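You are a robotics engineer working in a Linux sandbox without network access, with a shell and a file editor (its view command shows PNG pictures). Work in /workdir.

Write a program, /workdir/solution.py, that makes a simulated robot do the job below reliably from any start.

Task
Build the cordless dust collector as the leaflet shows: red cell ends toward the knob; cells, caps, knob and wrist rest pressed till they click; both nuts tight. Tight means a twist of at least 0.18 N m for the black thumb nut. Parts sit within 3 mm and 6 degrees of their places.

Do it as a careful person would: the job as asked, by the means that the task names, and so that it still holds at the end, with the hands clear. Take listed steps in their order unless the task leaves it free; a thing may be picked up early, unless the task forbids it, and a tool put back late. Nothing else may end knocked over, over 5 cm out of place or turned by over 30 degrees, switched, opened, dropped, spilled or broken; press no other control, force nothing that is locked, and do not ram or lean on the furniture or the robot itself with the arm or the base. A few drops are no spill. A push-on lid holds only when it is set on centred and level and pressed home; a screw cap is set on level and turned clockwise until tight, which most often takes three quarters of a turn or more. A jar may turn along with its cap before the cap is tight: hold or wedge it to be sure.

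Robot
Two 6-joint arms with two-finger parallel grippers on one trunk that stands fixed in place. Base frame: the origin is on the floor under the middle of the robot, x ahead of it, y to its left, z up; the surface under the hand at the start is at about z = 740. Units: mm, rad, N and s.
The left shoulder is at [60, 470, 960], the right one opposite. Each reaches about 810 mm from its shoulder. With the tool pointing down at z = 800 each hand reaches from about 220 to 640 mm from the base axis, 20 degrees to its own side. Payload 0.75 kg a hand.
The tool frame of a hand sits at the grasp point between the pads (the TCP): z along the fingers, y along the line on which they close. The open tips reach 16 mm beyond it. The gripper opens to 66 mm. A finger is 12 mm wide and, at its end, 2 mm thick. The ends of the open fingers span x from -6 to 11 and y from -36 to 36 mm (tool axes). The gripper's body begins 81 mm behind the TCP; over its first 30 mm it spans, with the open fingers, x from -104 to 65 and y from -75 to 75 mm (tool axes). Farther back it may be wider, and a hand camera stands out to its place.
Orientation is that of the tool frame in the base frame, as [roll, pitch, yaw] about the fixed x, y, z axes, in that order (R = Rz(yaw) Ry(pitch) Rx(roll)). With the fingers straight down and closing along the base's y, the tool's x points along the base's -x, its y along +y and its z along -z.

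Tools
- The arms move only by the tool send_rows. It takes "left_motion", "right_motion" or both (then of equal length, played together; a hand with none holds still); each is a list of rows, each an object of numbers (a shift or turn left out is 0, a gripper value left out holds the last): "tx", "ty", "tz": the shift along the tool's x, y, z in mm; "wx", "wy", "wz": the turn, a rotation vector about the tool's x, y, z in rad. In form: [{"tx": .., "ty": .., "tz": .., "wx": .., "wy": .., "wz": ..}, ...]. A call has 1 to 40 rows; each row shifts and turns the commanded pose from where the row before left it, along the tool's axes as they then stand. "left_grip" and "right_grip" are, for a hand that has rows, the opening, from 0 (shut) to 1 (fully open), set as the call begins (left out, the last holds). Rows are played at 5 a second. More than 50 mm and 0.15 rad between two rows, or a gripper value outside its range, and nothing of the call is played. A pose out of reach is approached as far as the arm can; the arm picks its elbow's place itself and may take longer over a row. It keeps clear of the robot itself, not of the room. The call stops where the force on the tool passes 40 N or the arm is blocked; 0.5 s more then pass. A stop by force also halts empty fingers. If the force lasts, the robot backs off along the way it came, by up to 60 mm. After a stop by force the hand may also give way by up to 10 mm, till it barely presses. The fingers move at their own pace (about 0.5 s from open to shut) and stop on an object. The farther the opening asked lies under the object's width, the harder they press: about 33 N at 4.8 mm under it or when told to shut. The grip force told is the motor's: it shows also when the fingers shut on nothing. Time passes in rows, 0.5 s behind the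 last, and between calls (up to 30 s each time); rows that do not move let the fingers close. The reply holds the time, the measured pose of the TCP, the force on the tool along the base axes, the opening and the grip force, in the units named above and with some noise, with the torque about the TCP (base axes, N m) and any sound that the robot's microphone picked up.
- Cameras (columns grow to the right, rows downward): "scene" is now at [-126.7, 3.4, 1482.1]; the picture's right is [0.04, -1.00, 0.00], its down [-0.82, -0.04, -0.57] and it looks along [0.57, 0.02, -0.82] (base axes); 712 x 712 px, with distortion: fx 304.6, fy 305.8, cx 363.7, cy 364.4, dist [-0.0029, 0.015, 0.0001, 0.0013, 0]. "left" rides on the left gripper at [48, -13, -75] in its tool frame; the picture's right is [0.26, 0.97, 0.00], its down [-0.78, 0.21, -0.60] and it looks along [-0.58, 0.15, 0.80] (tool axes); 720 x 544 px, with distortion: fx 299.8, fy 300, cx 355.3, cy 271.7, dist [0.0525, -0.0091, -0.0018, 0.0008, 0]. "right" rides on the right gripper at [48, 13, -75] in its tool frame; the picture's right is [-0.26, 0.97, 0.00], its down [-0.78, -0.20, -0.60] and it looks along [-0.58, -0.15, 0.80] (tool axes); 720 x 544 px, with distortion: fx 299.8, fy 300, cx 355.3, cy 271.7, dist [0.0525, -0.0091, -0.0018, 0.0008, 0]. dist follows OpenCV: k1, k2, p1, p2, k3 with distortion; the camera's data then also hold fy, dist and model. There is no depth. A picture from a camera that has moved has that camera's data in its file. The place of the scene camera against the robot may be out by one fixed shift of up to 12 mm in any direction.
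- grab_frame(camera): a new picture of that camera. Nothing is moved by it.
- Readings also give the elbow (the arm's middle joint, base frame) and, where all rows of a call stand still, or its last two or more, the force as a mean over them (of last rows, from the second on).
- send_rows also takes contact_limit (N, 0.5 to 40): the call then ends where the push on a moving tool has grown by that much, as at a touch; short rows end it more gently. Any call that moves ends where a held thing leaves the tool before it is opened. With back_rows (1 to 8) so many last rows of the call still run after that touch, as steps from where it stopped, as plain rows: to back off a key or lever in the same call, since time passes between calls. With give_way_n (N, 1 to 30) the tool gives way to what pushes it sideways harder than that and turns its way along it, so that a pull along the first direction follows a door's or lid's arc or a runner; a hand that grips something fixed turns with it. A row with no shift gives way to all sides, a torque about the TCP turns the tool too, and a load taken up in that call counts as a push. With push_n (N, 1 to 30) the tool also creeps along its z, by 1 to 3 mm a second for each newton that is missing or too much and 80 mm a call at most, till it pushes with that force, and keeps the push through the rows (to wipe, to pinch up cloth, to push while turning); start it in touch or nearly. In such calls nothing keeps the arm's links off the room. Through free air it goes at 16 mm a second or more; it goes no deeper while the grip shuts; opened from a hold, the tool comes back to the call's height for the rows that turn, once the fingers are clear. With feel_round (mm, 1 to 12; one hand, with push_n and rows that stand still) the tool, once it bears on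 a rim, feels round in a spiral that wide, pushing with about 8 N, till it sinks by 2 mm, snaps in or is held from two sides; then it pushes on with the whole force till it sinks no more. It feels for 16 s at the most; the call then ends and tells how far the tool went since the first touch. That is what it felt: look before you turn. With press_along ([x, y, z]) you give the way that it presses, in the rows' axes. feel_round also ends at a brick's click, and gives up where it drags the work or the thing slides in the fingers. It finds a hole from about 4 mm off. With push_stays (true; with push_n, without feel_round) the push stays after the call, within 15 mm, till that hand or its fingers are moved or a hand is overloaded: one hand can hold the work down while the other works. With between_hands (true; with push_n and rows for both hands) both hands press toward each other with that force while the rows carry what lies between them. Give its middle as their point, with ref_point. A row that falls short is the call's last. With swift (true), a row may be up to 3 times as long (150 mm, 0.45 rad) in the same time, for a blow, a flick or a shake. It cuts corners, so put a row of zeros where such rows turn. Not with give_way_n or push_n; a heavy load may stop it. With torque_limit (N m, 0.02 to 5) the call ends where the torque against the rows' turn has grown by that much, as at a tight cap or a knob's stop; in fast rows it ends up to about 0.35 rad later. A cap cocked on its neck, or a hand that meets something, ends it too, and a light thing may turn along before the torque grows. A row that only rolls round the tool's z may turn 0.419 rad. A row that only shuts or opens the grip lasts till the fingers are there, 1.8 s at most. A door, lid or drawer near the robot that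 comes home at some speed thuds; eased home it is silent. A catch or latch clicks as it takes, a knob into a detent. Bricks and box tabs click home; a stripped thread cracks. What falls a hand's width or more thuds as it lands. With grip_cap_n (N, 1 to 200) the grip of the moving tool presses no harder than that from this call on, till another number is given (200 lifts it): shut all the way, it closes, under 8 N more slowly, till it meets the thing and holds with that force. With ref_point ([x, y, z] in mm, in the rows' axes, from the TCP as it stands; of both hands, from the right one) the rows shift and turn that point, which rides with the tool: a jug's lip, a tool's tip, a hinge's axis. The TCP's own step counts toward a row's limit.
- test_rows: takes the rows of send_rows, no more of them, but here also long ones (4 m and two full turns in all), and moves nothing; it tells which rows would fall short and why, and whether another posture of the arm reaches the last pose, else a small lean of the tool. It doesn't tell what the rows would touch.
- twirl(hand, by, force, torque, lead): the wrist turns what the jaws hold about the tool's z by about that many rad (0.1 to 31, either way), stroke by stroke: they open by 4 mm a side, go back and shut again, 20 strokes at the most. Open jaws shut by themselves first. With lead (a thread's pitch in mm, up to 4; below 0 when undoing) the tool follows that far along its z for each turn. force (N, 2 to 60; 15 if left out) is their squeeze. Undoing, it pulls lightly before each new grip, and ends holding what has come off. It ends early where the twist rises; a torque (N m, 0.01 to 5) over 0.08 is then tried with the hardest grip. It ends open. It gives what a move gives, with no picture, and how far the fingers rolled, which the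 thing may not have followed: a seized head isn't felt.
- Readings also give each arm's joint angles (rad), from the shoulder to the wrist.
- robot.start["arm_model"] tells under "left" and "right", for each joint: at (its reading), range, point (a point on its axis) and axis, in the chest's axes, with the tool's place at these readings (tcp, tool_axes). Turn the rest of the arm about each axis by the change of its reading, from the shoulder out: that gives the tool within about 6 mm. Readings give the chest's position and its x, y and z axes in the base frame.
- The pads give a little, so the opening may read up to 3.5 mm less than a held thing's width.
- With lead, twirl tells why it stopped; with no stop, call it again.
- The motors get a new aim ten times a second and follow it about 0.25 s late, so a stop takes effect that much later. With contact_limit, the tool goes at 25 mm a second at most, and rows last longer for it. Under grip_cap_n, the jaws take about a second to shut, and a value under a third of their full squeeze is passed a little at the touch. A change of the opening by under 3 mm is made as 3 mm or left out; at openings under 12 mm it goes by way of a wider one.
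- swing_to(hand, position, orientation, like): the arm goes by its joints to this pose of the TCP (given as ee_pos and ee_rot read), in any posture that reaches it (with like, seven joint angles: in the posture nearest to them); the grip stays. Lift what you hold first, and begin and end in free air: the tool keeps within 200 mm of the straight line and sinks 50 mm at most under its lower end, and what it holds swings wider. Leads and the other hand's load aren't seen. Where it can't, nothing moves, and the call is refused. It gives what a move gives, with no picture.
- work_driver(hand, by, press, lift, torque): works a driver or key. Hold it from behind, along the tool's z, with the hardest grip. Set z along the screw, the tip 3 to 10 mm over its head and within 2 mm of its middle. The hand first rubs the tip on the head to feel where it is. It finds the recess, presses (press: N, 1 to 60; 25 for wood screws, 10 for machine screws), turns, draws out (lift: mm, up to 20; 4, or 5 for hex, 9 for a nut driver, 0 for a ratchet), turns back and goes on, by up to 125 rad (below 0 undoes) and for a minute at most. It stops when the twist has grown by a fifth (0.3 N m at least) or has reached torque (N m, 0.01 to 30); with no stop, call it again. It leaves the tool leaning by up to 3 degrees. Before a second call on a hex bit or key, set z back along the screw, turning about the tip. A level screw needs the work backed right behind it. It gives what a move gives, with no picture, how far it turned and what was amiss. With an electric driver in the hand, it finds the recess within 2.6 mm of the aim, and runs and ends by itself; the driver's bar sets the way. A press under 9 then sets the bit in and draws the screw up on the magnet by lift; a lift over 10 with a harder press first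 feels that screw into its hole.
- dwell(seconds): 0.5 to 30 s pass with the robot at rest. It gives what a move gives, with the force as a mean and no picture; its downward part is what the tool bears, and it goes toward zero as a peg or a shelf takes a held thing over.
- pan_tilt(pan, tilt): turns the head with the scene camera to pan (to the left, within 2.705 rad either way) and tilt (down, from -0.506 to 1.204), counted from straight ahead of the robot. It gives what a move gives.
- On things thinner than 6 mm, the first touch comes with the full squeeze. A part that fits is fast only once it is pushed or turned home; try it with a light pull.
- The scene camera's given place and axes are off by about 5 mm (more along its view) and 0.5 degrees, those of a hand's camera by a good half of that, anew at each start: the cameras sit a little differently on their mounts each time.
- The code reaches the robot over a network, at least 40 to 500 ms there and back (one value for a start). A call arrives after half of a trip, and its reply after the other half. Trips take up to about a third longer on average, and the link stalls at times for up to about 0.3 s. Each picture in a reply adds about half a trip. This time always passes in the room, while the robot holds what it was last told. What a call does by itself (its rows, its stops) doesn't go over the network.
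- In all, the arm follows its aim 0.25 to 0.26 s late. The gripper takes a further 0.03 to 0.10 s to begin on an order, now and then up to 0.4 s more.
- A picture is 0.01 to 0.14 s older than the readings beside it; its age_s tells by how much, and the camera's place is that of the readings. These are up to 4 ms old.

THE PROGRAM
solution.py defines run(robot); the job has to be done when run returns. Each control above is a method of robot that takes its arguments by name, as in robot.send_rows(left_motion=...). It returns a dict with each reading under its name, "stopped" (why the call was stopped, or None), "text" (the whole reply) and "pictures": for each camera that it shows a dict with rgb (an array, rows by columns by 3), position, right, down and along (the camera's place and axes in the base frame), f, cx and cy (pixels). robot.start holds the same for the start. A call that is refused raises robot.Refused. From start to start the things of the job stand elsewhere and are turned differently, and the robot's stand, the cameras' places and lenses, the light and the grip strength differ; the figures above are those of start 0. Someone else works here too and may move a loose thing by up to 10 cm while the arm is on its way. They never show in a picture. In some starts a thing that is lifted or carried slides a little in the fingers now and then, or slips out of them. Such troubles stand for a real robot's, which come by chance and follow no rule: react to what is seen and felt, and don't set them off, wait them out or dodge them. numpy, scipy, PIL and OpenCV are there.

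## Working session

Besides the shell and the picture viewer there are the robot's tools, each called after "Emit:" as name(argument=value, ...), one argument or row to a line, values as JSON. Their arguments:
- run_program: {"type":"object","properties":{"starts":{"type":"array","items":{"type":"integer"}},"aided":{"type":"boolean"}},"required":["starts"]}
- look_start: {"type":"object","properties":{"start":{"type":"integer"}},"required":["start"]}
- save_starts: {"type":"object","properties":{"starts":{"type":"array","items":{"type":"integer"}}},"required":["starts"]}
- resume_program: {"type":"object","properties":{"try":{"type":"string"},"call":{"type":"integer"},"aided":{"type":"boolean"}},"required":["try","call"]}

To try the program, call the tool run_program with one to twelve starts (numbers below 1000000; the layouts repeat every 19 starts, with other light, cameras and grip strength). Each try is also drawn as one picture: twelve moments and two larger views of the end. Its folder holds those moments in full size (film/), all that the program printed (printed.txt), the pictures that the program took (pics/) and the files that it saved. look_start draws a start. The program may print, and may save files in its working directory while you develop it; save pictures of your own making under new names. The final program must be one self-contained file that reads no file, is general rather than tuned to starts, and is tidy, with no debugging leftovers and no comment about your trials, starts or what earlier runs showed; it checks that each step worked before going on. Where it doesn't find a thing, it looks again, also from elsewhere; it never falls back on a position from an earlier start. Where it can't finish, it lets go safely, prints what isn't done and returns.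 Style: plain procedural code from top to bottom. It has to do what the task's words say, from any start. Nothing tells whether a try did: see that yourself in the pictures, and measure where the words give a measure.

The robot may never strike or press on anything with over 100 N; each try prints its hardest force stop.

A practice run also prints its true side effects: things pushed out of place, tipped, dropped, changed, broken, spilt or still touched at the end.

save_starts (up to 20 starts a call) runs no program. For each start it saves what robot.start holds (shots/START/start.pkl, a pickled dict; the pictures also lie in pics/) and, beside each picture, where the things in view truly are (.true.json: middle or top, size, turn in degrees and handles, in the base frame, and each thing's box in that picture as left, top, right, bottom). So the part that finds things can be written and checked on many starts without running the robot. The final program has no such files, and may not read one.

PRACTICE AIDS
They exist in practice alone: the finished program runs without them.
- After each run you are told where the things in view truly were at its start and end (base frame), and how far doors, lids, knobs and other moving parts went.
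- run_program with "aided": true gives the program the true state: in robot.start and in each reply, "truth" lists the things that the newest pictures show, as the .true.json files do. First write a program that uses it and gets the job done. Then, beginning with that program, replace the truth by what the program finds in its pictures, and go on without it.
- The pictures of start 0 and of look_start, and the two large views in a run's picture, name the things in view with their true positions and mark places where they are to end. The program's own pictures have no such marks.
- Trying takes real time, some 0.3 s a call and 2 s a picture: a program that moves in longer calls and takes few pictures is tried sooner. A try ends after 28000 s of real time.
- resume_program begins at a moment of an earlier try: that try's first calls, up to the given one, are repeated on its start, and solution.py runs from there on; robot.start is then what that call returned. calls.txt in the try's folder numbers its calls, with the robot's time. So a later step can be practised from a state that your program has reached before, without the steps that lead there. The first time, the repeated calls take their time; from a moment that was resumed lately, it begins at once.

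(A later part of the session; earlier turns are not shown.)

```bash
cd /workdir; cat src/h_*.py src/j_*.py
```

```text
# ---------------------------------------------------------------- choosing grips, stopping places and the base's place

# Per kind: the width between the pads, the fingertips' height over the part's origin and how far they reach down
# beside it, the grip's sideways place, and the height over its seat at which the part first meets what takes it.
GRIPS = {'base': (26, 0, 23, 0, 0), 'rotor': (26, 9.5, 8.5, 0, 25), 'cap': (17.6, 2.5, 11.5, 0, 6.3),
         'cell': (17.7, -6, 15, 0, 8),
         'knob': (23.8, 3, 17, 0, 11), 'rest': (56, 22, 24, 0, 16), 'housing': (3.8, 49, 23, 40.4, 87),
         'filter': (5.7, 12.5, 11.5, 0, 27), 'grille': (8, 5, 12.5, 0, 15), 'nut': (25.8, 3.5, 10.5, 0, 12.5)}
ALONG = {'rest': (0, -35, 35), 'cell': (0, -15, 15)}
LEANS = np.radians([0, 8, -8, 15, -15, 21, -21, 27, -27, 32, 37, 42])
PAD = at(3.3, 0, 13.3)
BODY_CORNERS = [(x, y * side, z)
                for x, y, z in ((65, 36, -70), (35, 75, -78), (-30, 75, -78), (-104, 36, -81)) for side in (-1, 1)]
TRUNK_X, TRUNK_Z = 190, 885
TRAIL = 120.0
STEP = 0.07

SEATS = {'rotor': [at(*spot, 12) for spot in SHAFTS], 'cap': [at(*spot, 31) for spot in SHAFTS],
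         'cell': [at(*spot, 12.5) for spot in BAYS], 'knob': [at(*SPINDLE, 1)], 'rest': [at(MIDDLE, CELL_ROW, 0)],
         'housing': [at(MIDDLE, MOTOR_ROW, 0)], 'filter': [at(MIDDLE, MOTOR_ROW, 45.5)],
         'grille': [at(MIDDLE, MOTOR_ROW, 72)], 'nut': [at(*spot, 74.3) for spot in STUDS]}
STOPS = dict.fromkeys(('rotor', 'cap', 'knob'), [at(x, y) for x, y in ((100, -5), (16, -8), (-52, -8), (-112, -2))])
STOPS.update(cell=[at(x, y, 8.8) for x, y in ((118, -8), (16, -14), (-52, -14))],
             nut=[at(126, 5), at(MIDDLE - 60, MOTOR_ROW, 74.4), at(MIDDLE + 60, MOTOR_ROW, 74.4)])


def span(kind):
    """How wide the fingers open for a part."""
    return min(FULL_OPENING, max(20, GRIPS[kind][0] + (8 if kind == 'cell' else 11)))


def underside(opening):
    """Points all over what faces down on the gripper."""
    tip, root = np.array(FINGER_TIP), np.array([(-26, 6, -50), (20, 5, -32), (20, 24, -32), (-24, 24, -40)])
    steps = np.linspace(0, 1, 6)
    finger = [(1 - t) * (tip[i - 1] * s + tip[i] * (1 - s)) + t * (root[i - 1] * s + root[i] * (1 - s))
              for i in range(4) for s in steps[1:] for t in np.linspace(0, 1, 12)]
    finger += [(x, y, np.interp(x, (-28, 21, 32), (-48, -31, -48))) for x in range(-28, 33, 3) for y in range(6, 28, 3)]
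    body = [(x, y, z) for low, high, half, z in ((-30, 35, 75, -78), (35, 65, 36, -70), (-104, -30, 36, -81))
            for x in np.linspace(low, high, (high - low) // 5 + 1) for y in np.linspace(-half, half, half * 2 // 5 + 1)]
    return np.vstack([finger_points(finger, opening, side) for side in (-1, 1)] + [body])


def grips_on(kind):
    """The ways to hold a part: a cost and the tool's pose in the part's axes each."""
    _, height, _, aside, _ = GRIPS[kind]
    for lean in LEANS:
        for along in ALONG.get(kind, [0]):
            for across in {aside, -aside}:
                for heading in (0, PI) if kind == 'cell' else [0]:
                    tip = height + 4 * np.cos(lean) + 4.85 * abs(np.sin(lean))
                    yield (lean / 0.35) ** 2 + abs(along) / 35, stance(along, across, tip, heading, lean) @ inv(PAD)


def turns_of(kind):
    """The turns about the upright that make no difference to a part."""
    return np.arange(24) * PI / 12 if kind in ROUND + ('base',) else [0] if kind == 'cell' else [0, PI]


def obstacles(thing, opening=None):
    heights = relief([thing])
    return dict(points=underside(opening or span(thing['kind'])), near=cv2.dilate(heights, disc(2)),
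                wide=cv2.dilate(heights, disc(8)))


def strain(hand, pose, lift):
    """How awkward it is for an arm to come down on a pose from above, and to press there without meeting the trunk."""
    cost = 0.0
    for height in (0, lift):
        q = readings_for(hand, at(z=height) @ pose)
        if q is None or q[2] < 0.45 or abs(q[5]) > 2.85:
            return np.inf
        cost = max(cost, (max(0, 0.85 - q[2]) / 0.25) ** 2 + (q[5] / 4) ** 2)
    corners = apply(pose, BODY_CORNERS)
    return cost + (np.minimum(TRUNK_X - corners[:, 0], TRUNK_Z - corners[:, 2]).max().clip(0, 20) / 5) ** 2


def best_pose(hand, kind, place, grip, lift, around, shun=()):
    """The cheapest pose of the tool that has this grip on a part at some place, and its cost. Some holds are shunned."""
    best = (np.inf, None)
    for turn in turns_of(kind):
        hold = rz(turn) @ grip
        pose = place @ hold
        cost = strain(hand, pose, lift) + 8 * sum(abs(hold[:3, 1] @ other[:3, 1]) > 0.85
                                                  and apart(hold @ PAD, other @ PAD) < 8 for other in shun)
        if cost < best[0]:
            points = apply(pose, around['points'])
            near, wide = [np.sqrt(np.sum(around[margin][cells_of(points)] > points[:, 2]))
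                          for margin in ('near', 'wide')]
            cost += (min(25, 10 + 1.5 * near) if near else 0) + min(4, wide / 2)
        best = (cost, pose) if cost < best[0] else best
    return best


def way_to_move(thing, start, end, around, lift):
    """The cheapest way to take a part from one place to another in one grip."""
    kind, best = thing['kind'], dict(cost=np.inf)
    for hand in HANDS:
        if max(apart(place, at(*SHOULDER[hand])) for place in (start, end)) < 790:
            for cost, grip in grips_on(kind):
                if cost < best['cost']:
                    put, down = best_pose(hand, kind, end, grip, lift + 10, around)
                    if cost + put < best['cost']:
                        take, up = best_pose(hand, kind, start, grip, 40, around, thing.get('shun', ()))
                        if cost + put + take < best['cost']:
                            best = dict(cost=cost + put + take, taking=take, thing=thing, hand=hand, grip=grip, up=up,
                                        down=down)
    return best


def stops_for(thing):
    """Free places on the base where a small part can be set down to be gripped anew."""
    base = every('base')[0]['pose']
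    return [stop for stop in STOPS.get(thing['kind'], ())
            if all(apart(base @ stop, other['pose']) > 62 for other in every(thing['kind']))]


def next_move(kind):
    """The move toward the hardest free seat of a kind: straight there, or to a stop. A part that lies on the base goes first."""
    base, mouth, options = every('base')[0]['pose'], GRIPS[kind][4], []
    started = [thing for thing in every(kind) if aboard(thing)][:1]
    parts = [(thing, obstacles(thing)) for thing in started or every(kind)]
    meant = [seat
             for seat in free_seats(kind) for thing in started if 'seat' in thing and apart(seat, thing['seat']) < 10]
    for seat in meant or free_seats(kind):
        ways = [dict(way_to_move(thing, thing['pose'], base @ seat, around, mouth), seat=seat, stop=None)
                for thing, around in parts]
        for thing, around in parts:
            extra = 2.5 + 3 * thing.get('stops', 0)
            for stop in stops_for(thing):
                least = min(way['cost'] for way in ways)
                first = way_to_move(thing, thing['pose'], base @ stop, around,
                                    10) if least > extra else dict(cost=np.inf)
                if first['cost'] + extra < least:
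                    second = way_to_move(thing, base @ stop, base @ seat, around, mouth)
                    ways.append(dict(first, seat=seat, stop=stop, cost=first['cost'] + second['cost'] + extra))
        options.append(min(ways, key=lambda way: way['cost']))
    return (min if started else max)(options, key=lambda way: way['cost'])


def longest_stroke(place):
    """The hand, and its poses in the nut's axes, that turn a nut farthest clockwise in one grip."""
    best = (-np.inf, None, [])
    for hand in HANDS:
        for cost, grip in grips_on('nut'):
            stroke, before = [], None
            for turn in np.arange(0, 4 * PI, STEP):
                hold = at(z=1.5) @ rz(-turn) @ grip @ at(x=PAD[0, 3])
                q = readings_for(hand, place @ hold) if strain(hand, place @ hold, 30) < 2.5 else None
                stroke = [] if q is None else [hold] if before is None or np.max(abs(q - before)) > 0.5 else stroke + [hold]
                best = max(best, (len(stroke) / (1 + cost), hand, stroke), key=lambda option: option[0])
                before = q
    if len(best[2]) < 10:
        raise Trouble('the nut is out of reach')
    return best[1:]


def level(pose):
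    """A pose's place and direction on the table, as complex numbers."""
    return complex(*pose[:2, 3]), np.exp(1j * yaw_of(pose))


def reach_cost(hand, kind, spots, directions):
    """A quick guess at how hard it is to hold a part at these places and directions."""
    leans = np.radians(np.arange(-26, 43, 4))[:, None]
    way = (spots - complex(*SHOULDER[hand][:2])) / directions
    way = abs(way) if kind in ROUND + ('base',) else abs(way.real) + 1j * (abs(way.imag) - GRIPS[kind][3])
    stretch = np.maximum(0, abs(way - 200 * np.sin(leans)) - (545 if kind == 'housing' else 562))
    return ((leans / 0.35) ** 2 + (stretch / 14) ** 2).min(0)


def seats_cost(kinds, middles, directions):
    """How hard the free seats of some kinds are to serve, straight or by a stop, with the base at each of these places."""
    def reaching(kind, place):
        return np.array([reach_cost(hand, kind, middles + directions * level(place)[0], directions) for hand in HANDS])

    cost = np.zeros(len(middles))
    for kind in kinds:
        takes = np.array([[np.median([reach_cost(hand, kind, *level(thing['pose'])) for thing in every(kind)] or 0)]
                          for hand in HANDS])
        stops = [reaching(kind, stop) for stop in STOPS.get(kind, ())]
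        for seat in free_seats(kind):
            puts = reaching(kind, seat)
            ways = [(takes + stop).min(0) + (stop + puts).min(0) + 2 for stop in stops]
            cost += np.min([(takes + puts).min(0)] + ways, 0) ** 1.5 / 2
            cost += 4 * np.sqrt(puts.min(0)) if kind == 'nut' else 0
            cost += (np.maximum(0, TRUNK_X + 80 - (middles + directions * level(seat)[0]).real) / 15) ** 2 if kind in CLICKING else 0
    return cost


def best_drag(kinds, later):
    """How to drag the base over free table to bring seats into reach: the gain, the motor to hold, its shift, the turn.

    The base trails and turns behind the point that is pulled.
    """
    base = every('base')[0]
    taken = covered([corners_of(thing) for thing in things if thing is not base],
                    0) | room['strange'] & (MAP_X > room['edge'] + 200)
    space = distance_from(taken) - distance_from(~taken)
    rim = np.r_[np.add.outer(np.linspace(-145, 145, 20), [-90j, 90j]).ravel(),
                np.add.outer(np.linspace(-90j, 90j, 13), [-145, 145]).ravel()]
    middle, direction = level(base['pose'])
    motor, x, y = np.mgrid[0:3, -150:61:10, -150:151:10].reshape(3, -1)
    shift, lever = x + 1j * y, np.array([complex(*spot) for spot in SHAFTS])[motor]
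    held, turn, free = middle + direction * lever, np.zeros(len(motor)), np.ones(len(motor), bool)
    for share in np.linspace(0, 1, 7):
        if share:
            turn += (np.conj(directions * lever) * shift).imag / 6 / (TRAIL ** 2 + abs(lever) ** 2)
        directions = direction * np.exp(1j * turn)
        middles = held + share * shift - directions * lever
        outline_then = middles[:, None] + directions[:, None] * rim
        gap, brink = space[cells_of(np.dstack([outline_then.real, outline_then.imag]))].min(1), outline_then.real.min(1)
        if not share:
            least_gap, least_brink = min(12, gap[0] - 2), min(room['edge'] + 8, brink[0] - 2)
        free &= (gap >= least_gap) & (brink >= least_brink)
    effort = np.min([np.maximum(*[reach_cost(hand, 'base', spots, 1) for spots in (held, held + shift)])
                     for hand in HANDS], 0)
    afterwards = seats_cost(later, middles, directions)
    cost = seats_cost(kinds, middles, directions) + np.minimum(afterwards, afterwards[free].min() + 4)
    total = np.where(free, cost + abs(shift) / 100 + effort / 2, np.inf)
    i = total.argmin()
    return cost[abs(shift).argmin()] - total[i], motor[i], shift[i], turn[i]
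# ---------------------------------------------------------------- the job

BELOW = ('rotor', 'cap', 'cell', 'knob', 'rest')
ABOVE = ('housing', 'filter', 'grille', 'nut')


def arrange(robot, kinds, later):
    """Drag the base to where the hands reach its seats well."""
    for _ in range(3):
        gain, motor, shift, turn = best_drag(kinds, later)
        if gain < (2 if abs(shift) > 20 else 8):
            break
        drag_base(robot, motor, shift, turn)


def advance(robot, kind, insist):
    """Bring a loose part of some kind a step nearer to its seat."""
    if not every(kind):
        raise Trouble(f'no {kind} was found')
    way = next_move(kind)
    if way['cost'] == np.inf and free_seats('housing'):
        arrange(robot, [kind], ())
        way = next_move(kind)
    if way['cost'] == np.inf:
        raise Trouble(f'the {kind} is out of reach')
    shun = way['thing'].get('shun')
    if kind == 'cell' and shun and (way['taking'] > 26 or len(shun) > 3):
        draw_out(robot, way['thing'])
    elif take(robot, way, insist):
        put(robot, way)


def install(robot, kind):
    """Fill one seat with a part of some kind."""
    free = len(free_seats(kind))
    if len(every(kind)) < free:
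        search(robot, kind)
    for turn in range(10):
        threaded = [thing for thing in every(kind) if thing.get('threaded')]
        if threaded:
            tighten(robot, threaded[0])
        else:
            advance(robot, kind, insist=turn % 3 == 2)
        if len(free_seats(kind)) < free:
            return
    raise Trouble(f'the {kind} cannot be brought to its place')


def free_hands(robot):
    """Put back what is still held, note where what slipped out may have fallen, and take the open hands away."""
    for hand, arm in arms.items():
        thing = arm['holding']
        if thing is not None:
            fingers(robot, hand)
        if holds(hand):
            goal = arm['origin'] @ inv(arm['hold'])
            goal = arm['gripped'] if readings_for(hand, goal) is None else goal
            travel(robot, hand, at(z=25) @ goal)
            set_down(robot, hand, goal)
        elif thing is not None:
            last = tool(hand) @ arm['hold']
            thing['pose'] = arm['origin'] if apart(last, arm['origin']) < 15 else lying(thing['kind'], *last[:2, 3],
                                                                                        yaw_of(last))
            arm['holding'] = None
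            lose(thing)
        if not arm['parked']:
            fingers(robot, hand, max(arm['opening'] + 8, 20))
            park(robot, hand)


def persist(robot, step, *arguments):
    """Do a step; after each trouble clear up, look where the base is, and begin the step again."""
    for attempt in range(12):
        try:
            if attempt:
                free_hands(robot)
                if step in (arrange, install):
                    survey_base(robot)
            return step(robot, *arguments)
        except (Trouble, robot.Refused) as trouble:
            reason = str(trouble)
            print(f'Trying again: {reason}.')
    raise Trouble(reason)


def build(robot):
    persist(robot, get_ready)
    for kinds, later in ((BELOW, ABOVE), (ABOVE, ())):
        persist(robot, arrange, kinds, later)
        for kind in kinds:
            while free_seats(kind):
                persist(robot, install, kind)


def run(robot):
    try:
        build(robot)
        print('The dust collector is built.')
    except Trouble as trouble:
        undone = [kind for kind in SEATS if not every('base') or free_seats(kind)]
        print(f'Gave up: {trouble}. Not fitted: {", ".join(undone)}.')
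    try:
        persist(robot, free_hands)
    except Trouble as trouble:
        print(f'The hands are not clear: {trouble}.')
```

```bash
cd /workdir; cat src/i_*.py; cat dev/ed.py; cat dev/mk.sh; cat dev/build.py
```

```text
# ---------------------------------------------------------------- taking, carrying and seating parts

HOVER = 45.0

# At this height over its seat a part is in what guides it.
FAR_ENOUGH = {'cap': 3.8, 'cell': 5.5, 'housing': 16, 'filter': 8, 'nut': 10}

# The growth in twist that tells that a nut has come down, and the reading at which it is tight; the joints' own friction
# makes up some 0.15 N m of a reading.
MEETING_TWIST, FULL_TWIST = 0.22, 0.48


def grasp(robot, hand, kind, pose):
    """From above, go down beside a part and shut the fingers on it."""
    arm = arms[hand]
    width, _, depth = GRIPS[kind][:3]
    above = at(z=depth + 4) @ pose
    glide(robot, hand, above, 15, opening=span(kind))
    settle(robot, hand, above, 1.5, 3)
    trim = arm['trim']
    for _ in range(6):
        before = height_over(hand, pose)
        glide(robot, hand, at(z=0 if before < 13 else before - 10) @ pose, 6, free=before < 13)
        if not 1.8 < height_over(hand, pose) < max(5, before - 1.5):
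            break
    if height_over(hand, pose) > 3:
        arm['trim'] = trim
        glide(robot, hand, at(z=10) @ above, 15, free=False)
        raise Trouble(f'the fingers did not get down beside the {kind}')
    fingers(robot, hand, 0)
    if not max(width - 4, width / 3) < arm['opening'] < width + 2:
        raise Trouble(f'the fingers did not shut on the {kind}')


def let_go(robot, hand, kind):
    fingers(robot, hand)
    fingers(robot, hand, span(kind))
    arms[hand]['holding'] = None
    rise(robot, hand, tool(hand)[2, 3] + HOVER)


def holds(hand):
    arm = arms[hand]
    return arm['holding'] is not None and arm['opening'] > GRIPS[arm['holding']['kind']][0] / 3


def see_held(view, hand):
    """Update how a part sits in the fingers, where it may have slid or pivoted."""
    arm = arms[hand]
    thing, pad = arm['holding'], tool(hand) @ PAD
    axes = inv(arm['hold']) @ PAD
    doubt = [0.7, 0.7, 0.7, 0.004, 0.025, 0.008]
    found = fit(view, thing, tool(hand) @ arm['hold'], doubt, axes=axes)
    steps, turns = np.arange(-12, 12.1, 1.5), np.arange(-5, 6) * 0.04
    for shifts, least in (([0], 0), (steps[2:-2], 0.7)):
        if found['share'] < 0.65:
            poses = [at(z=z) @ pad @ at(x) @ ry(turn) @ inv(axes) for x in shifts for z in steps for turn in turns]
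            slid = fit(view, thing, scan(view, thing, poses, 1.5), np.multiply(doubt, 2), axes=axes)
            found = slid if slid['share'] > max(least, found['share'] + 0.12) else found
    if found['share'] < 0.35 or not holds(hand):
        raise Trouble(f'the {thing["kind"]} is not in the fingers as it should be')
    thing['pose'] = found['pose']
    arm['hold'] = inv(tool(hand)) @ found['pose']


def cramped(view, cell):
    """The holds on a cell for which the picture shows something standing in the fingers' way."""
    grey = cv2.GaussianBlur(view['smooth'].mean(2), (0, 0), 1)
    sharp = np.hypot(*np.gradient(grey)) / (grey + 30) * (view['mask'] == 0)
    beside, place = np.mgrid[-7:8, 12:19, -5:2:3].reshape(3, -1).T, upright(cell['pose'], cell['pose'][2, 3])
    clutter = np.array([max(np.percentile(sample(sharp, pixels(view, apply(place @ at(along),
                                                                           beside * [1, side, 1]))[None]), 85)
                            for side in (-1, 1)) for along in ALONG['cell']])
    return [at(along) @ inv(PAD)
            for along, much in zip(ALONG['cell'], clutter) if much > max(0.04, clutter.min() + 0.018)]


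def hover(robot, hand, thing, pose):
    """Go with open fingers over the pose in which a part is to be taken, and see where it is."""
    points = apply(pose, underside(FULL_OPENING))
    clear = np.max(cv2.dilate(relief([thing]), disc(6))[cells_of(points)] - points[:, 2]) + 8
    travel(robot, hand, at(z=np.clip(clear, HOVER, 110)) @ pose, opening=FULL_OPENING)
    view = look(robot, hand)
    if not notice(view, thing, 18):
        thing['shun'].append(inv(thing['pose']) @ pose)
        raise lose(thing)
    for other in things:
        if other['kind'] in SMALL and not other.get('seen') and apart(other['pose'], thing['pose']) < 100:
            notice(view, other, 12)
    if thing['kind'] == 'cell' and not thing['shun'] and not aboard(thing):
        thing['shun'] += cramped(view, thing)


def take(robot, way, insist):
    """Go to a loose part, look at it, and lift it; or tell that what is seen calls for another plan."""
    hand, thing, pose = way['hand'], way['thing'], way['up']
    arm, kind, shun = arms[hand], thing['kind'], thing.setdefault('shun', [])
    for _ in range(2):
        hover(robot, hand, thing, pose)
        cost, pose = best_pose(hand, kind, thing['pose'], way['grip'], 40, obstacles(thing), shun)
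        if pose is None or cost > way['taking'] + 3 and not insist:
            return False
        if abs(readings_for(hand, pose) - arm['q'])[3:].max() < 0.6:
            break
    else:
        travel(robot, hand, at(z=HOVER) @ pose)
    shun.append(inv(thing['pose']) @ pose)
    grasp(robot, hand, kind, pose)
    aside = (inv(tool(hand)) @ pose)[1, 3]
    arm.update(holding=thing, origin=thing['pose'], gripped=tool(hand),
               hold=at(y=-aside) @ inv(tool(hand)) @ thing['pose'])
    glide(robot, hand, at(z=25) @ tool(hand), 8)
    see_held(look(robot, hand), hand)
    shun.clear()
    return True


def draw_out(robot, cell):
    """Straddle the top of a cell that lies against something, and draw it sideways into the open."""
    place, around = upright(cell['pose'], cell['pose'][2, 3]), obstacles(cell, 12)
    beside = np.mgrid[-30:31:5, 10:36:3, 0:1].reshape(3, -1).T
    side = min((-1, 1), key=lambda side: around['near'][cells_of(apply(place, beside * [1, side, 1]))].mean())
    ways = []
    for hand in HANDS:
        for cost, grip in grips_on('cell'):
            effort, pose = best_pose(hand, 'cell', place, rx(-0.35 * side) @ at(z=12.5) @ grip, 40, around)
            ways.append((3 * cost + effort, hand, pose))
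    _, hand, pose = min(ways, key=lambda way: way[0])
    if pose is None:
        raise Trouble('the cell is out of reach')
    hover(robot, hand, cell, pose)
    pose, away = at(*(cell['pose'] - place)[:3, 3]) @ pose, side * place[:3, 1]
    glide(robot, hand, at(z=10) @ pose, 10, opening=12)
    settle(robot, hand, at(z=7) @ pose, 1, 3)
    glide(robot, hand, at(z=-1) @ pose, 3, free=False)
    first = tool(hand)
    path = [pressing(hand, at(*step * away) @ pose, step / 9 * away - [0, 0, 5]) for step in range(0, 19, 2)]
    follow(robot, hand, path, free=False)
    cell['pose'] = at(*(tool(hand) - first)[:2, 3]) @ cell['pose']
    cell['shun'].clear()
    fingers(robot, hand)
    rise(robot, hand, tool(hand)[2, 3] + HOVER)


def aim_at(robot, hand, seat, loaded=False):
    """Look at the base and, unless it is under load, at the held part; gives the tool's pose that puts the part on a seat."""
    arm, view = arms[hand], look(robot, hand)
    kind = arm['holding']['kind']
    if not loaded:
        see_held(view, hand)
    notice_base(view)
    place = every('base')[0]['pose'] @ seat
    turn = yaw_of(inv(place) @ tool(hand) @ arm['hold'])
    return place @ rz(turn if kind in ROUND else PI * np.round(turn / PI)) @ inv(arm['hold'])


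def lower(robot, hand, goal):
    """Go down in stages, so as not to press hard where the part sticks."""
    before = np.inf
    while 1 < height_over(hand, goal) < before - 2:
        before = height_over(hand, goal)
        glide(robot, hand, at(z=max(before - 12, 0)) @ goal, 4, free=False)


def work_in(robot, hand, seat, goal, reach):
    """From just above a seat, feel within some reach for the way in; gives the tool's pose with the part seated, or None."""
    arm = arms[hand]
    kind = arm['holding']['kind']
    mouth = GRIPS[kind][4]
    glide(robot, hand, at(z=mouth - 2) @ goal, 2.5, free=False)
    push(robot, hand, at(z=mouth - 2) @ goal, 5)
    if height_over(hand, goal) > mouth - 2.5 and not arm['clicked']:
        play(robot, hand, [arm['aim']] * 3, push_n=8, feel_round=reach, press_along=(-tool(hand)[2, :3]).tolist())
        goal = goal if arm['clicked'] else aim_at(robot, hand, seat, loaded=True)
    for turn in (0, 0.04, 0.06):
        if arm['clicked'] or height_over(hand, goal) > mouth - 2.5 or apart(tool(hand),
                                                                            goal) > (10 if kind in SMALL else 16):
            break
        if turn:
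            sway(robot, hand, at(z=height_over(hand, goal) - 2) @ goal, turn)
        lower(robot, hand, goal)
        if height_over(hand, goal) < FAR_ENOUGH.get(kind, 3):
            return goal
    return goal if arm['clicked'] else None


def enter(robot, hand, seat):
    """Bring the held part over a seat and into it; gives the tool's pose with the part seated."""
    kind = arms[hand]['holding']['kind']
    mouth = GRIPS[kind][4]
    for attempt in range(5):
        goal = aim_at(robot, hand, seat)
        glide(robot, hand, at(z=mouth + 4) @ goal, 5)
        if attempt == 0:
            goal = aim_at(robot, hand, seat)
        settle(robot, hand, at(z=mouth + 3) @ goal, 0.6, 3)
        seated = work_in(robot, hand, seat, goal, 3 + attempt % 3) if apart(tool(hand), goal) < 6 else None
        if seated is not None:
            return seated
        glide(robot, hand, at(z=mouth + 10) @ goal, 5, free=False)
        rise(robot, hand, 0)
    raise Trouble(f'the {kind} does not go in')


def press(robot, hand, goal):
    """Push harder and harder until there is a click."""
    for force in (10, 18, 26, 32):
        if not arms[hand]['clicked']:
            push(robot, hand, goal, force)


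def poke(robot, hand, thing):
    """Press on the middle of a part's top with the shut fingertips."""
    tips = apply(tool(hand), np.multiply(FINGER_TIP, [1, 0, 1]))
    tip = np.average(tips, 0, np.exp(tips[:, 2].min() - tips[:, 2]))
    goal = at(*(np.r_[thing['pose'][:2, 3], corners_of(thing)[:, 2].max()] - tip)) @ tool(hand)
    glide(robot, hand, at(z=10) @ goal, 8, opening=0)
    settle(robot, hand, at(z=7) @ goal, 1, 3)
    glide(robot, hand, at(z=-1) @ goal, 3, free=False)
    press(robot, hand, goal)
    rise(robot, hand, goal[2, 3] + 30)
    fingers(robot, hand, FULL_OPENING)


def set_down(robot, hand, goal):
    """Leave the held part on a flat place."""
    arm = arms[hand]
    thing = arm['holding']
    glide(robot, hand, at(z=6) @ goal, 8)
    settle(robot, hand, at(z=5) @ goal, 1.5, 2)
    glide(robot, hand, at(z=-1.5) @ goal, 2.5, free=False)
    thing['pose'] = at(z=-height_over(hand, goal)) @ tool(hand) @ arm['hold']
    let_go(robot, hand, thing['kind'])


def off_seat(robot, hand, thing, seat):
    """Look how far a part that stands free is from its seat; infinite if it does not show there."""
    view = look(robot, hand)
    notice_base(view)
    place = every('base')[0]['pose'] @ seat
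    found = fit(view, thing, place, [2, 2, 3, 0.03, 0.03, 0.05])
    if found['share'] < 0.55:
        return np.inf
    thing['pose'] = found['pose']
    return max(apart(place, found['pose']), np.max(abs(corners_of(thing) - corners_of(dict(thing, pose=place)))[:, 2]))


def sits_well(robot, hand, thing, seat):
    """Look whether a part is on its seat; if it does not seem so, from other sides too."""
    for roll in (0.8, -0.8):
        if off_seat(robot, hand, thing, seat) < 2.6:
            return True
        pose = gaze(hand, (every('base')[0]['pose'] @ seat)[:3, 3], 130, roll)
        if pose is not None:
            travel(robot, hand, pose, opening=FULL_OPENING)
    return off_seat(robot, hand, thing, seat) < 2.6


def put(robot, way):
    """Carry the held part to its stop or its seat, and leave it there."""
    hand, thing, seat = way['hand'], way['thing'], way['seat']
    arm, kind, base = arms[hand], thing['kind'], every('base')[0]
    thing['seat'] = seat
    if way['stop'] is not None:
        travel(robot, hand, at(z=25) @ way['down'])
        set_down(robot, hand, aim_at(robot, hand, way['stop']))
        thing['stops'] = thing.get('stops', 0) + 1
        return
    travel(robot, hand, at(z=GRIPS[kind][4] + 14) @ way['down'])
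    arm['clicked'] = False
    goal = enter(robot, hand, seat)
    thing['pose'] = tool(hand) @ arm['hold']
    seat = seat @ rz(yaw_of(inv(base['pose'] @ seat) @ thing['pose']) if kind in ROUND else 0)
    if kind in CLICKING:
        press(robot, hand, goal)
    else:
        push(robot, hand, goal, 4)
    let_go(robot, hand, kind)
    if kind == 'nut':
        thing['threaded'] = True
        return
    for _ in range(2):
        if kind in CLICKING and not arm['clicked'] and off_seat(robot, hand, thing, seat) < 8:
            poke(robot, hand, thing)
    if not (arm['clicked'] if kind in CLICKING else sits_well(robot, hand, thing, seat)):
        raise Trouble(f'the {kind} is not home')
    build_in(thing, seat)


def turn_nut(robot, hand, poses, gently):
    """Turn the held nut through some poses of the tool; tells whether the twist ended that.

    Gently, it goes a little at a time until the wrist reads the full twist, and so is not turned back by a stop.
    """
    path = [pressing(hand, pose, [0, 0, -6]) for pose in poses]
    if not gently:
        return bool(follow(robot, hand, path, free=False, torque_limit=MEETING_TWIST)['stopped'])
    twists = []
    for q in path[:22]:
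        twists.append(follow(robot, hand, [q], free=False)[hand + '_ft_torque'][2])
        if len(twists) > 1 and np.mean(twists[-2:]) > FULL_TWIST or norm((tool(hand) - poses[len(twists) - 1])[:2,
                                                                                                               3]) > 8:
            break
    return len(twists) > 1 and np.mean(sorted(twists)[-2:]) > FULL_TWIST - 0.06


def tighten(robot, nut):
    """Run a nut down its stud stroke by stroke, looking how far it has come, and tighten it."""
    base, seat = every('base')[0], nut['seat']
    hand, stroke = longest_stroke(upright(base['pose'], TABLE + PLATE) @ seat)
    height = np.clip((inv(base['pose'] @ seat) @ nut['pose'])[2, 3], 0, 8)
    travel(robot, hand, at(z=height + 22) @ base['pose'] @ seat @ stroke[0], opening=44)
    total, met = 0.0, False
    while total < 70:
        view = look(robot, hand)
        notice_base(view)
        found = fit(view, nut, base['pose'] @ seat @ at(z=height), [0.5, 0.5, 3, 0.01, 0.01, 0.01])
        if found['share'] < 0.4:
            nut['threaded'] = total > 0
            raise Trouble('the nut does not show on its stud')
        nut['pose'], height = found['pose'], (inv(base['pose'] @ seat) @ found['pose'])[2, 3]
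        place, gently = upright(base['pose'] @ seat, found['pose'][2, 3]), met and height < 2.5
        grasp(robot, hand, 'nut', place @ stroke[0])
        first, deeper = tool(hand), min(-height_over(hand, place @ stroke[0]), height + 2)
        poses = [at(z=-max(deeper, 0) - i * STEP / (2 * PI)) @ place @ hold for i, hold in enumerate(stroke)]
        met = turn_nut(robot, hand, poses[1:] if height < 2.5 else poses[2::2], gently)
        turned = (0.3 - yaw_of(tool(hand) @ inv(first))) % (2 * PI) - 0.3
        total, height = total + max(turned, 1), height - turned / (2 * PI)
        fingers(robot, hand, 44)
        rise(robot, hand, tool(hand)[2, 3] + 20)
        if gently and met:
            build_in(nut, seat)
            return
        back = [at(z=22) @ place @ hold for hold in stroke[:int(max(turned, 0) / STEP) + 1][::-2] + stroke[:1]]
        follow(robot, hand, [raised(hand, pose, 0) for pose in back], free=False)
        swing(robot, hand, arms[hand]['q'])
    raise Trouble('the nut does not get tight')


def drag_base(robot, motor, shift, turn):
    """Hold a motor, or the hub of the rotor on it, and draw the base over the table."""
    base = every('base')[0]
    hub = at(*SHAFTS[motor], 2 if any(apart(seat, at(*SHAFTS[motor])) < 10 for seat in free_seats('rotor')) else 21.5)
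    start, around = base['pose'] @ hub, obstacles(dict(kind='base'))
    move = at(shift.real, shift.imag) @ start @ rz(turn) @ inv(start)
    ways = []
    for hand in HANDS:
        for cost, grip in grips_on('base'):
            take, pose = best_pose(hand, 'base', start, grip, 40, around, base.setdefault('shun', []))
            if pose is not None:
                ways.append((cost + take + strain(hand, move @ pose, 30), hand, pose))
    if not ways:
        raise Trouble('the base is out of reach')
    _, hand, pose = min(ways, key=lambda way: way[0])
    travel(robot, hand, at(z=HOVER) @ pose, opening=FULL_OPENING)
    notice_base(look(robot, hand))
    pose = base['pose'] @ hub @ inv(start) @ pose
    base['shun'].append(inv(base['pose'] @ hub) @ pose)
    grasp(robot, hand, 'base', pose)
    base['shun'].clear()
    first, goal = tool(hand), at(z=0.5) @ move @ pose
    glide(robot, hand, goal, 10, free=False)
    lag = (goal - tool(hand))[:2, 3].clip(-25, 25)
    glide(robot, hand, at(*lag) @ goal, 10, free=False)
    move_base(at(*(tool(hand) - first)[:2, 3]) @ base['pose'] @ hub @ rz(turn) @ inv(hub))
    let_go(robot, hand, 'base')
    notice_base(look(robot, hand), 25)
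def sub(p,a,b):
    s=open(p).read();assert s.count(a)>=1,(p,a);open(p,'w').write(s.replace(a,b))
def cut(p,a,b,new):
    s=open(p).read();i=s.index(a);j=s.index(b,i) if b else len(s);open(p,'w').write(s[:i]+new+s[j:])
import glob
A,B,C,D,E,F,G,H,I,J=[glob.glob(f'/workdir/src/{c}_*.py')[0] for c in 'abcdefghij']
cd /workdir; python3 dev/build.py dev/log.py dev/state.py dev/trace.py "$@" dev/main.py; python3 -m py_compile solution.py && echo built
import glob,sys,base64,zlib
def core(): return '\n\n\n'.join(open(f).read().strip() for f in sorted(glob.glob('/workdir/src/?_*.py')))+'\n'
if __name__=='__main__':
    s=core()
    for f in sys.argv[1:]:
        if f.endswith('.pkl'): s+='\nSTATE='+repr(base64.b64encode(zlib.compress(open(f,'rb').read())))
        else: s+='\n'+open(f).read()
    open('/workdir/solution.py','w').write(s.rstrip()+'\n')
```

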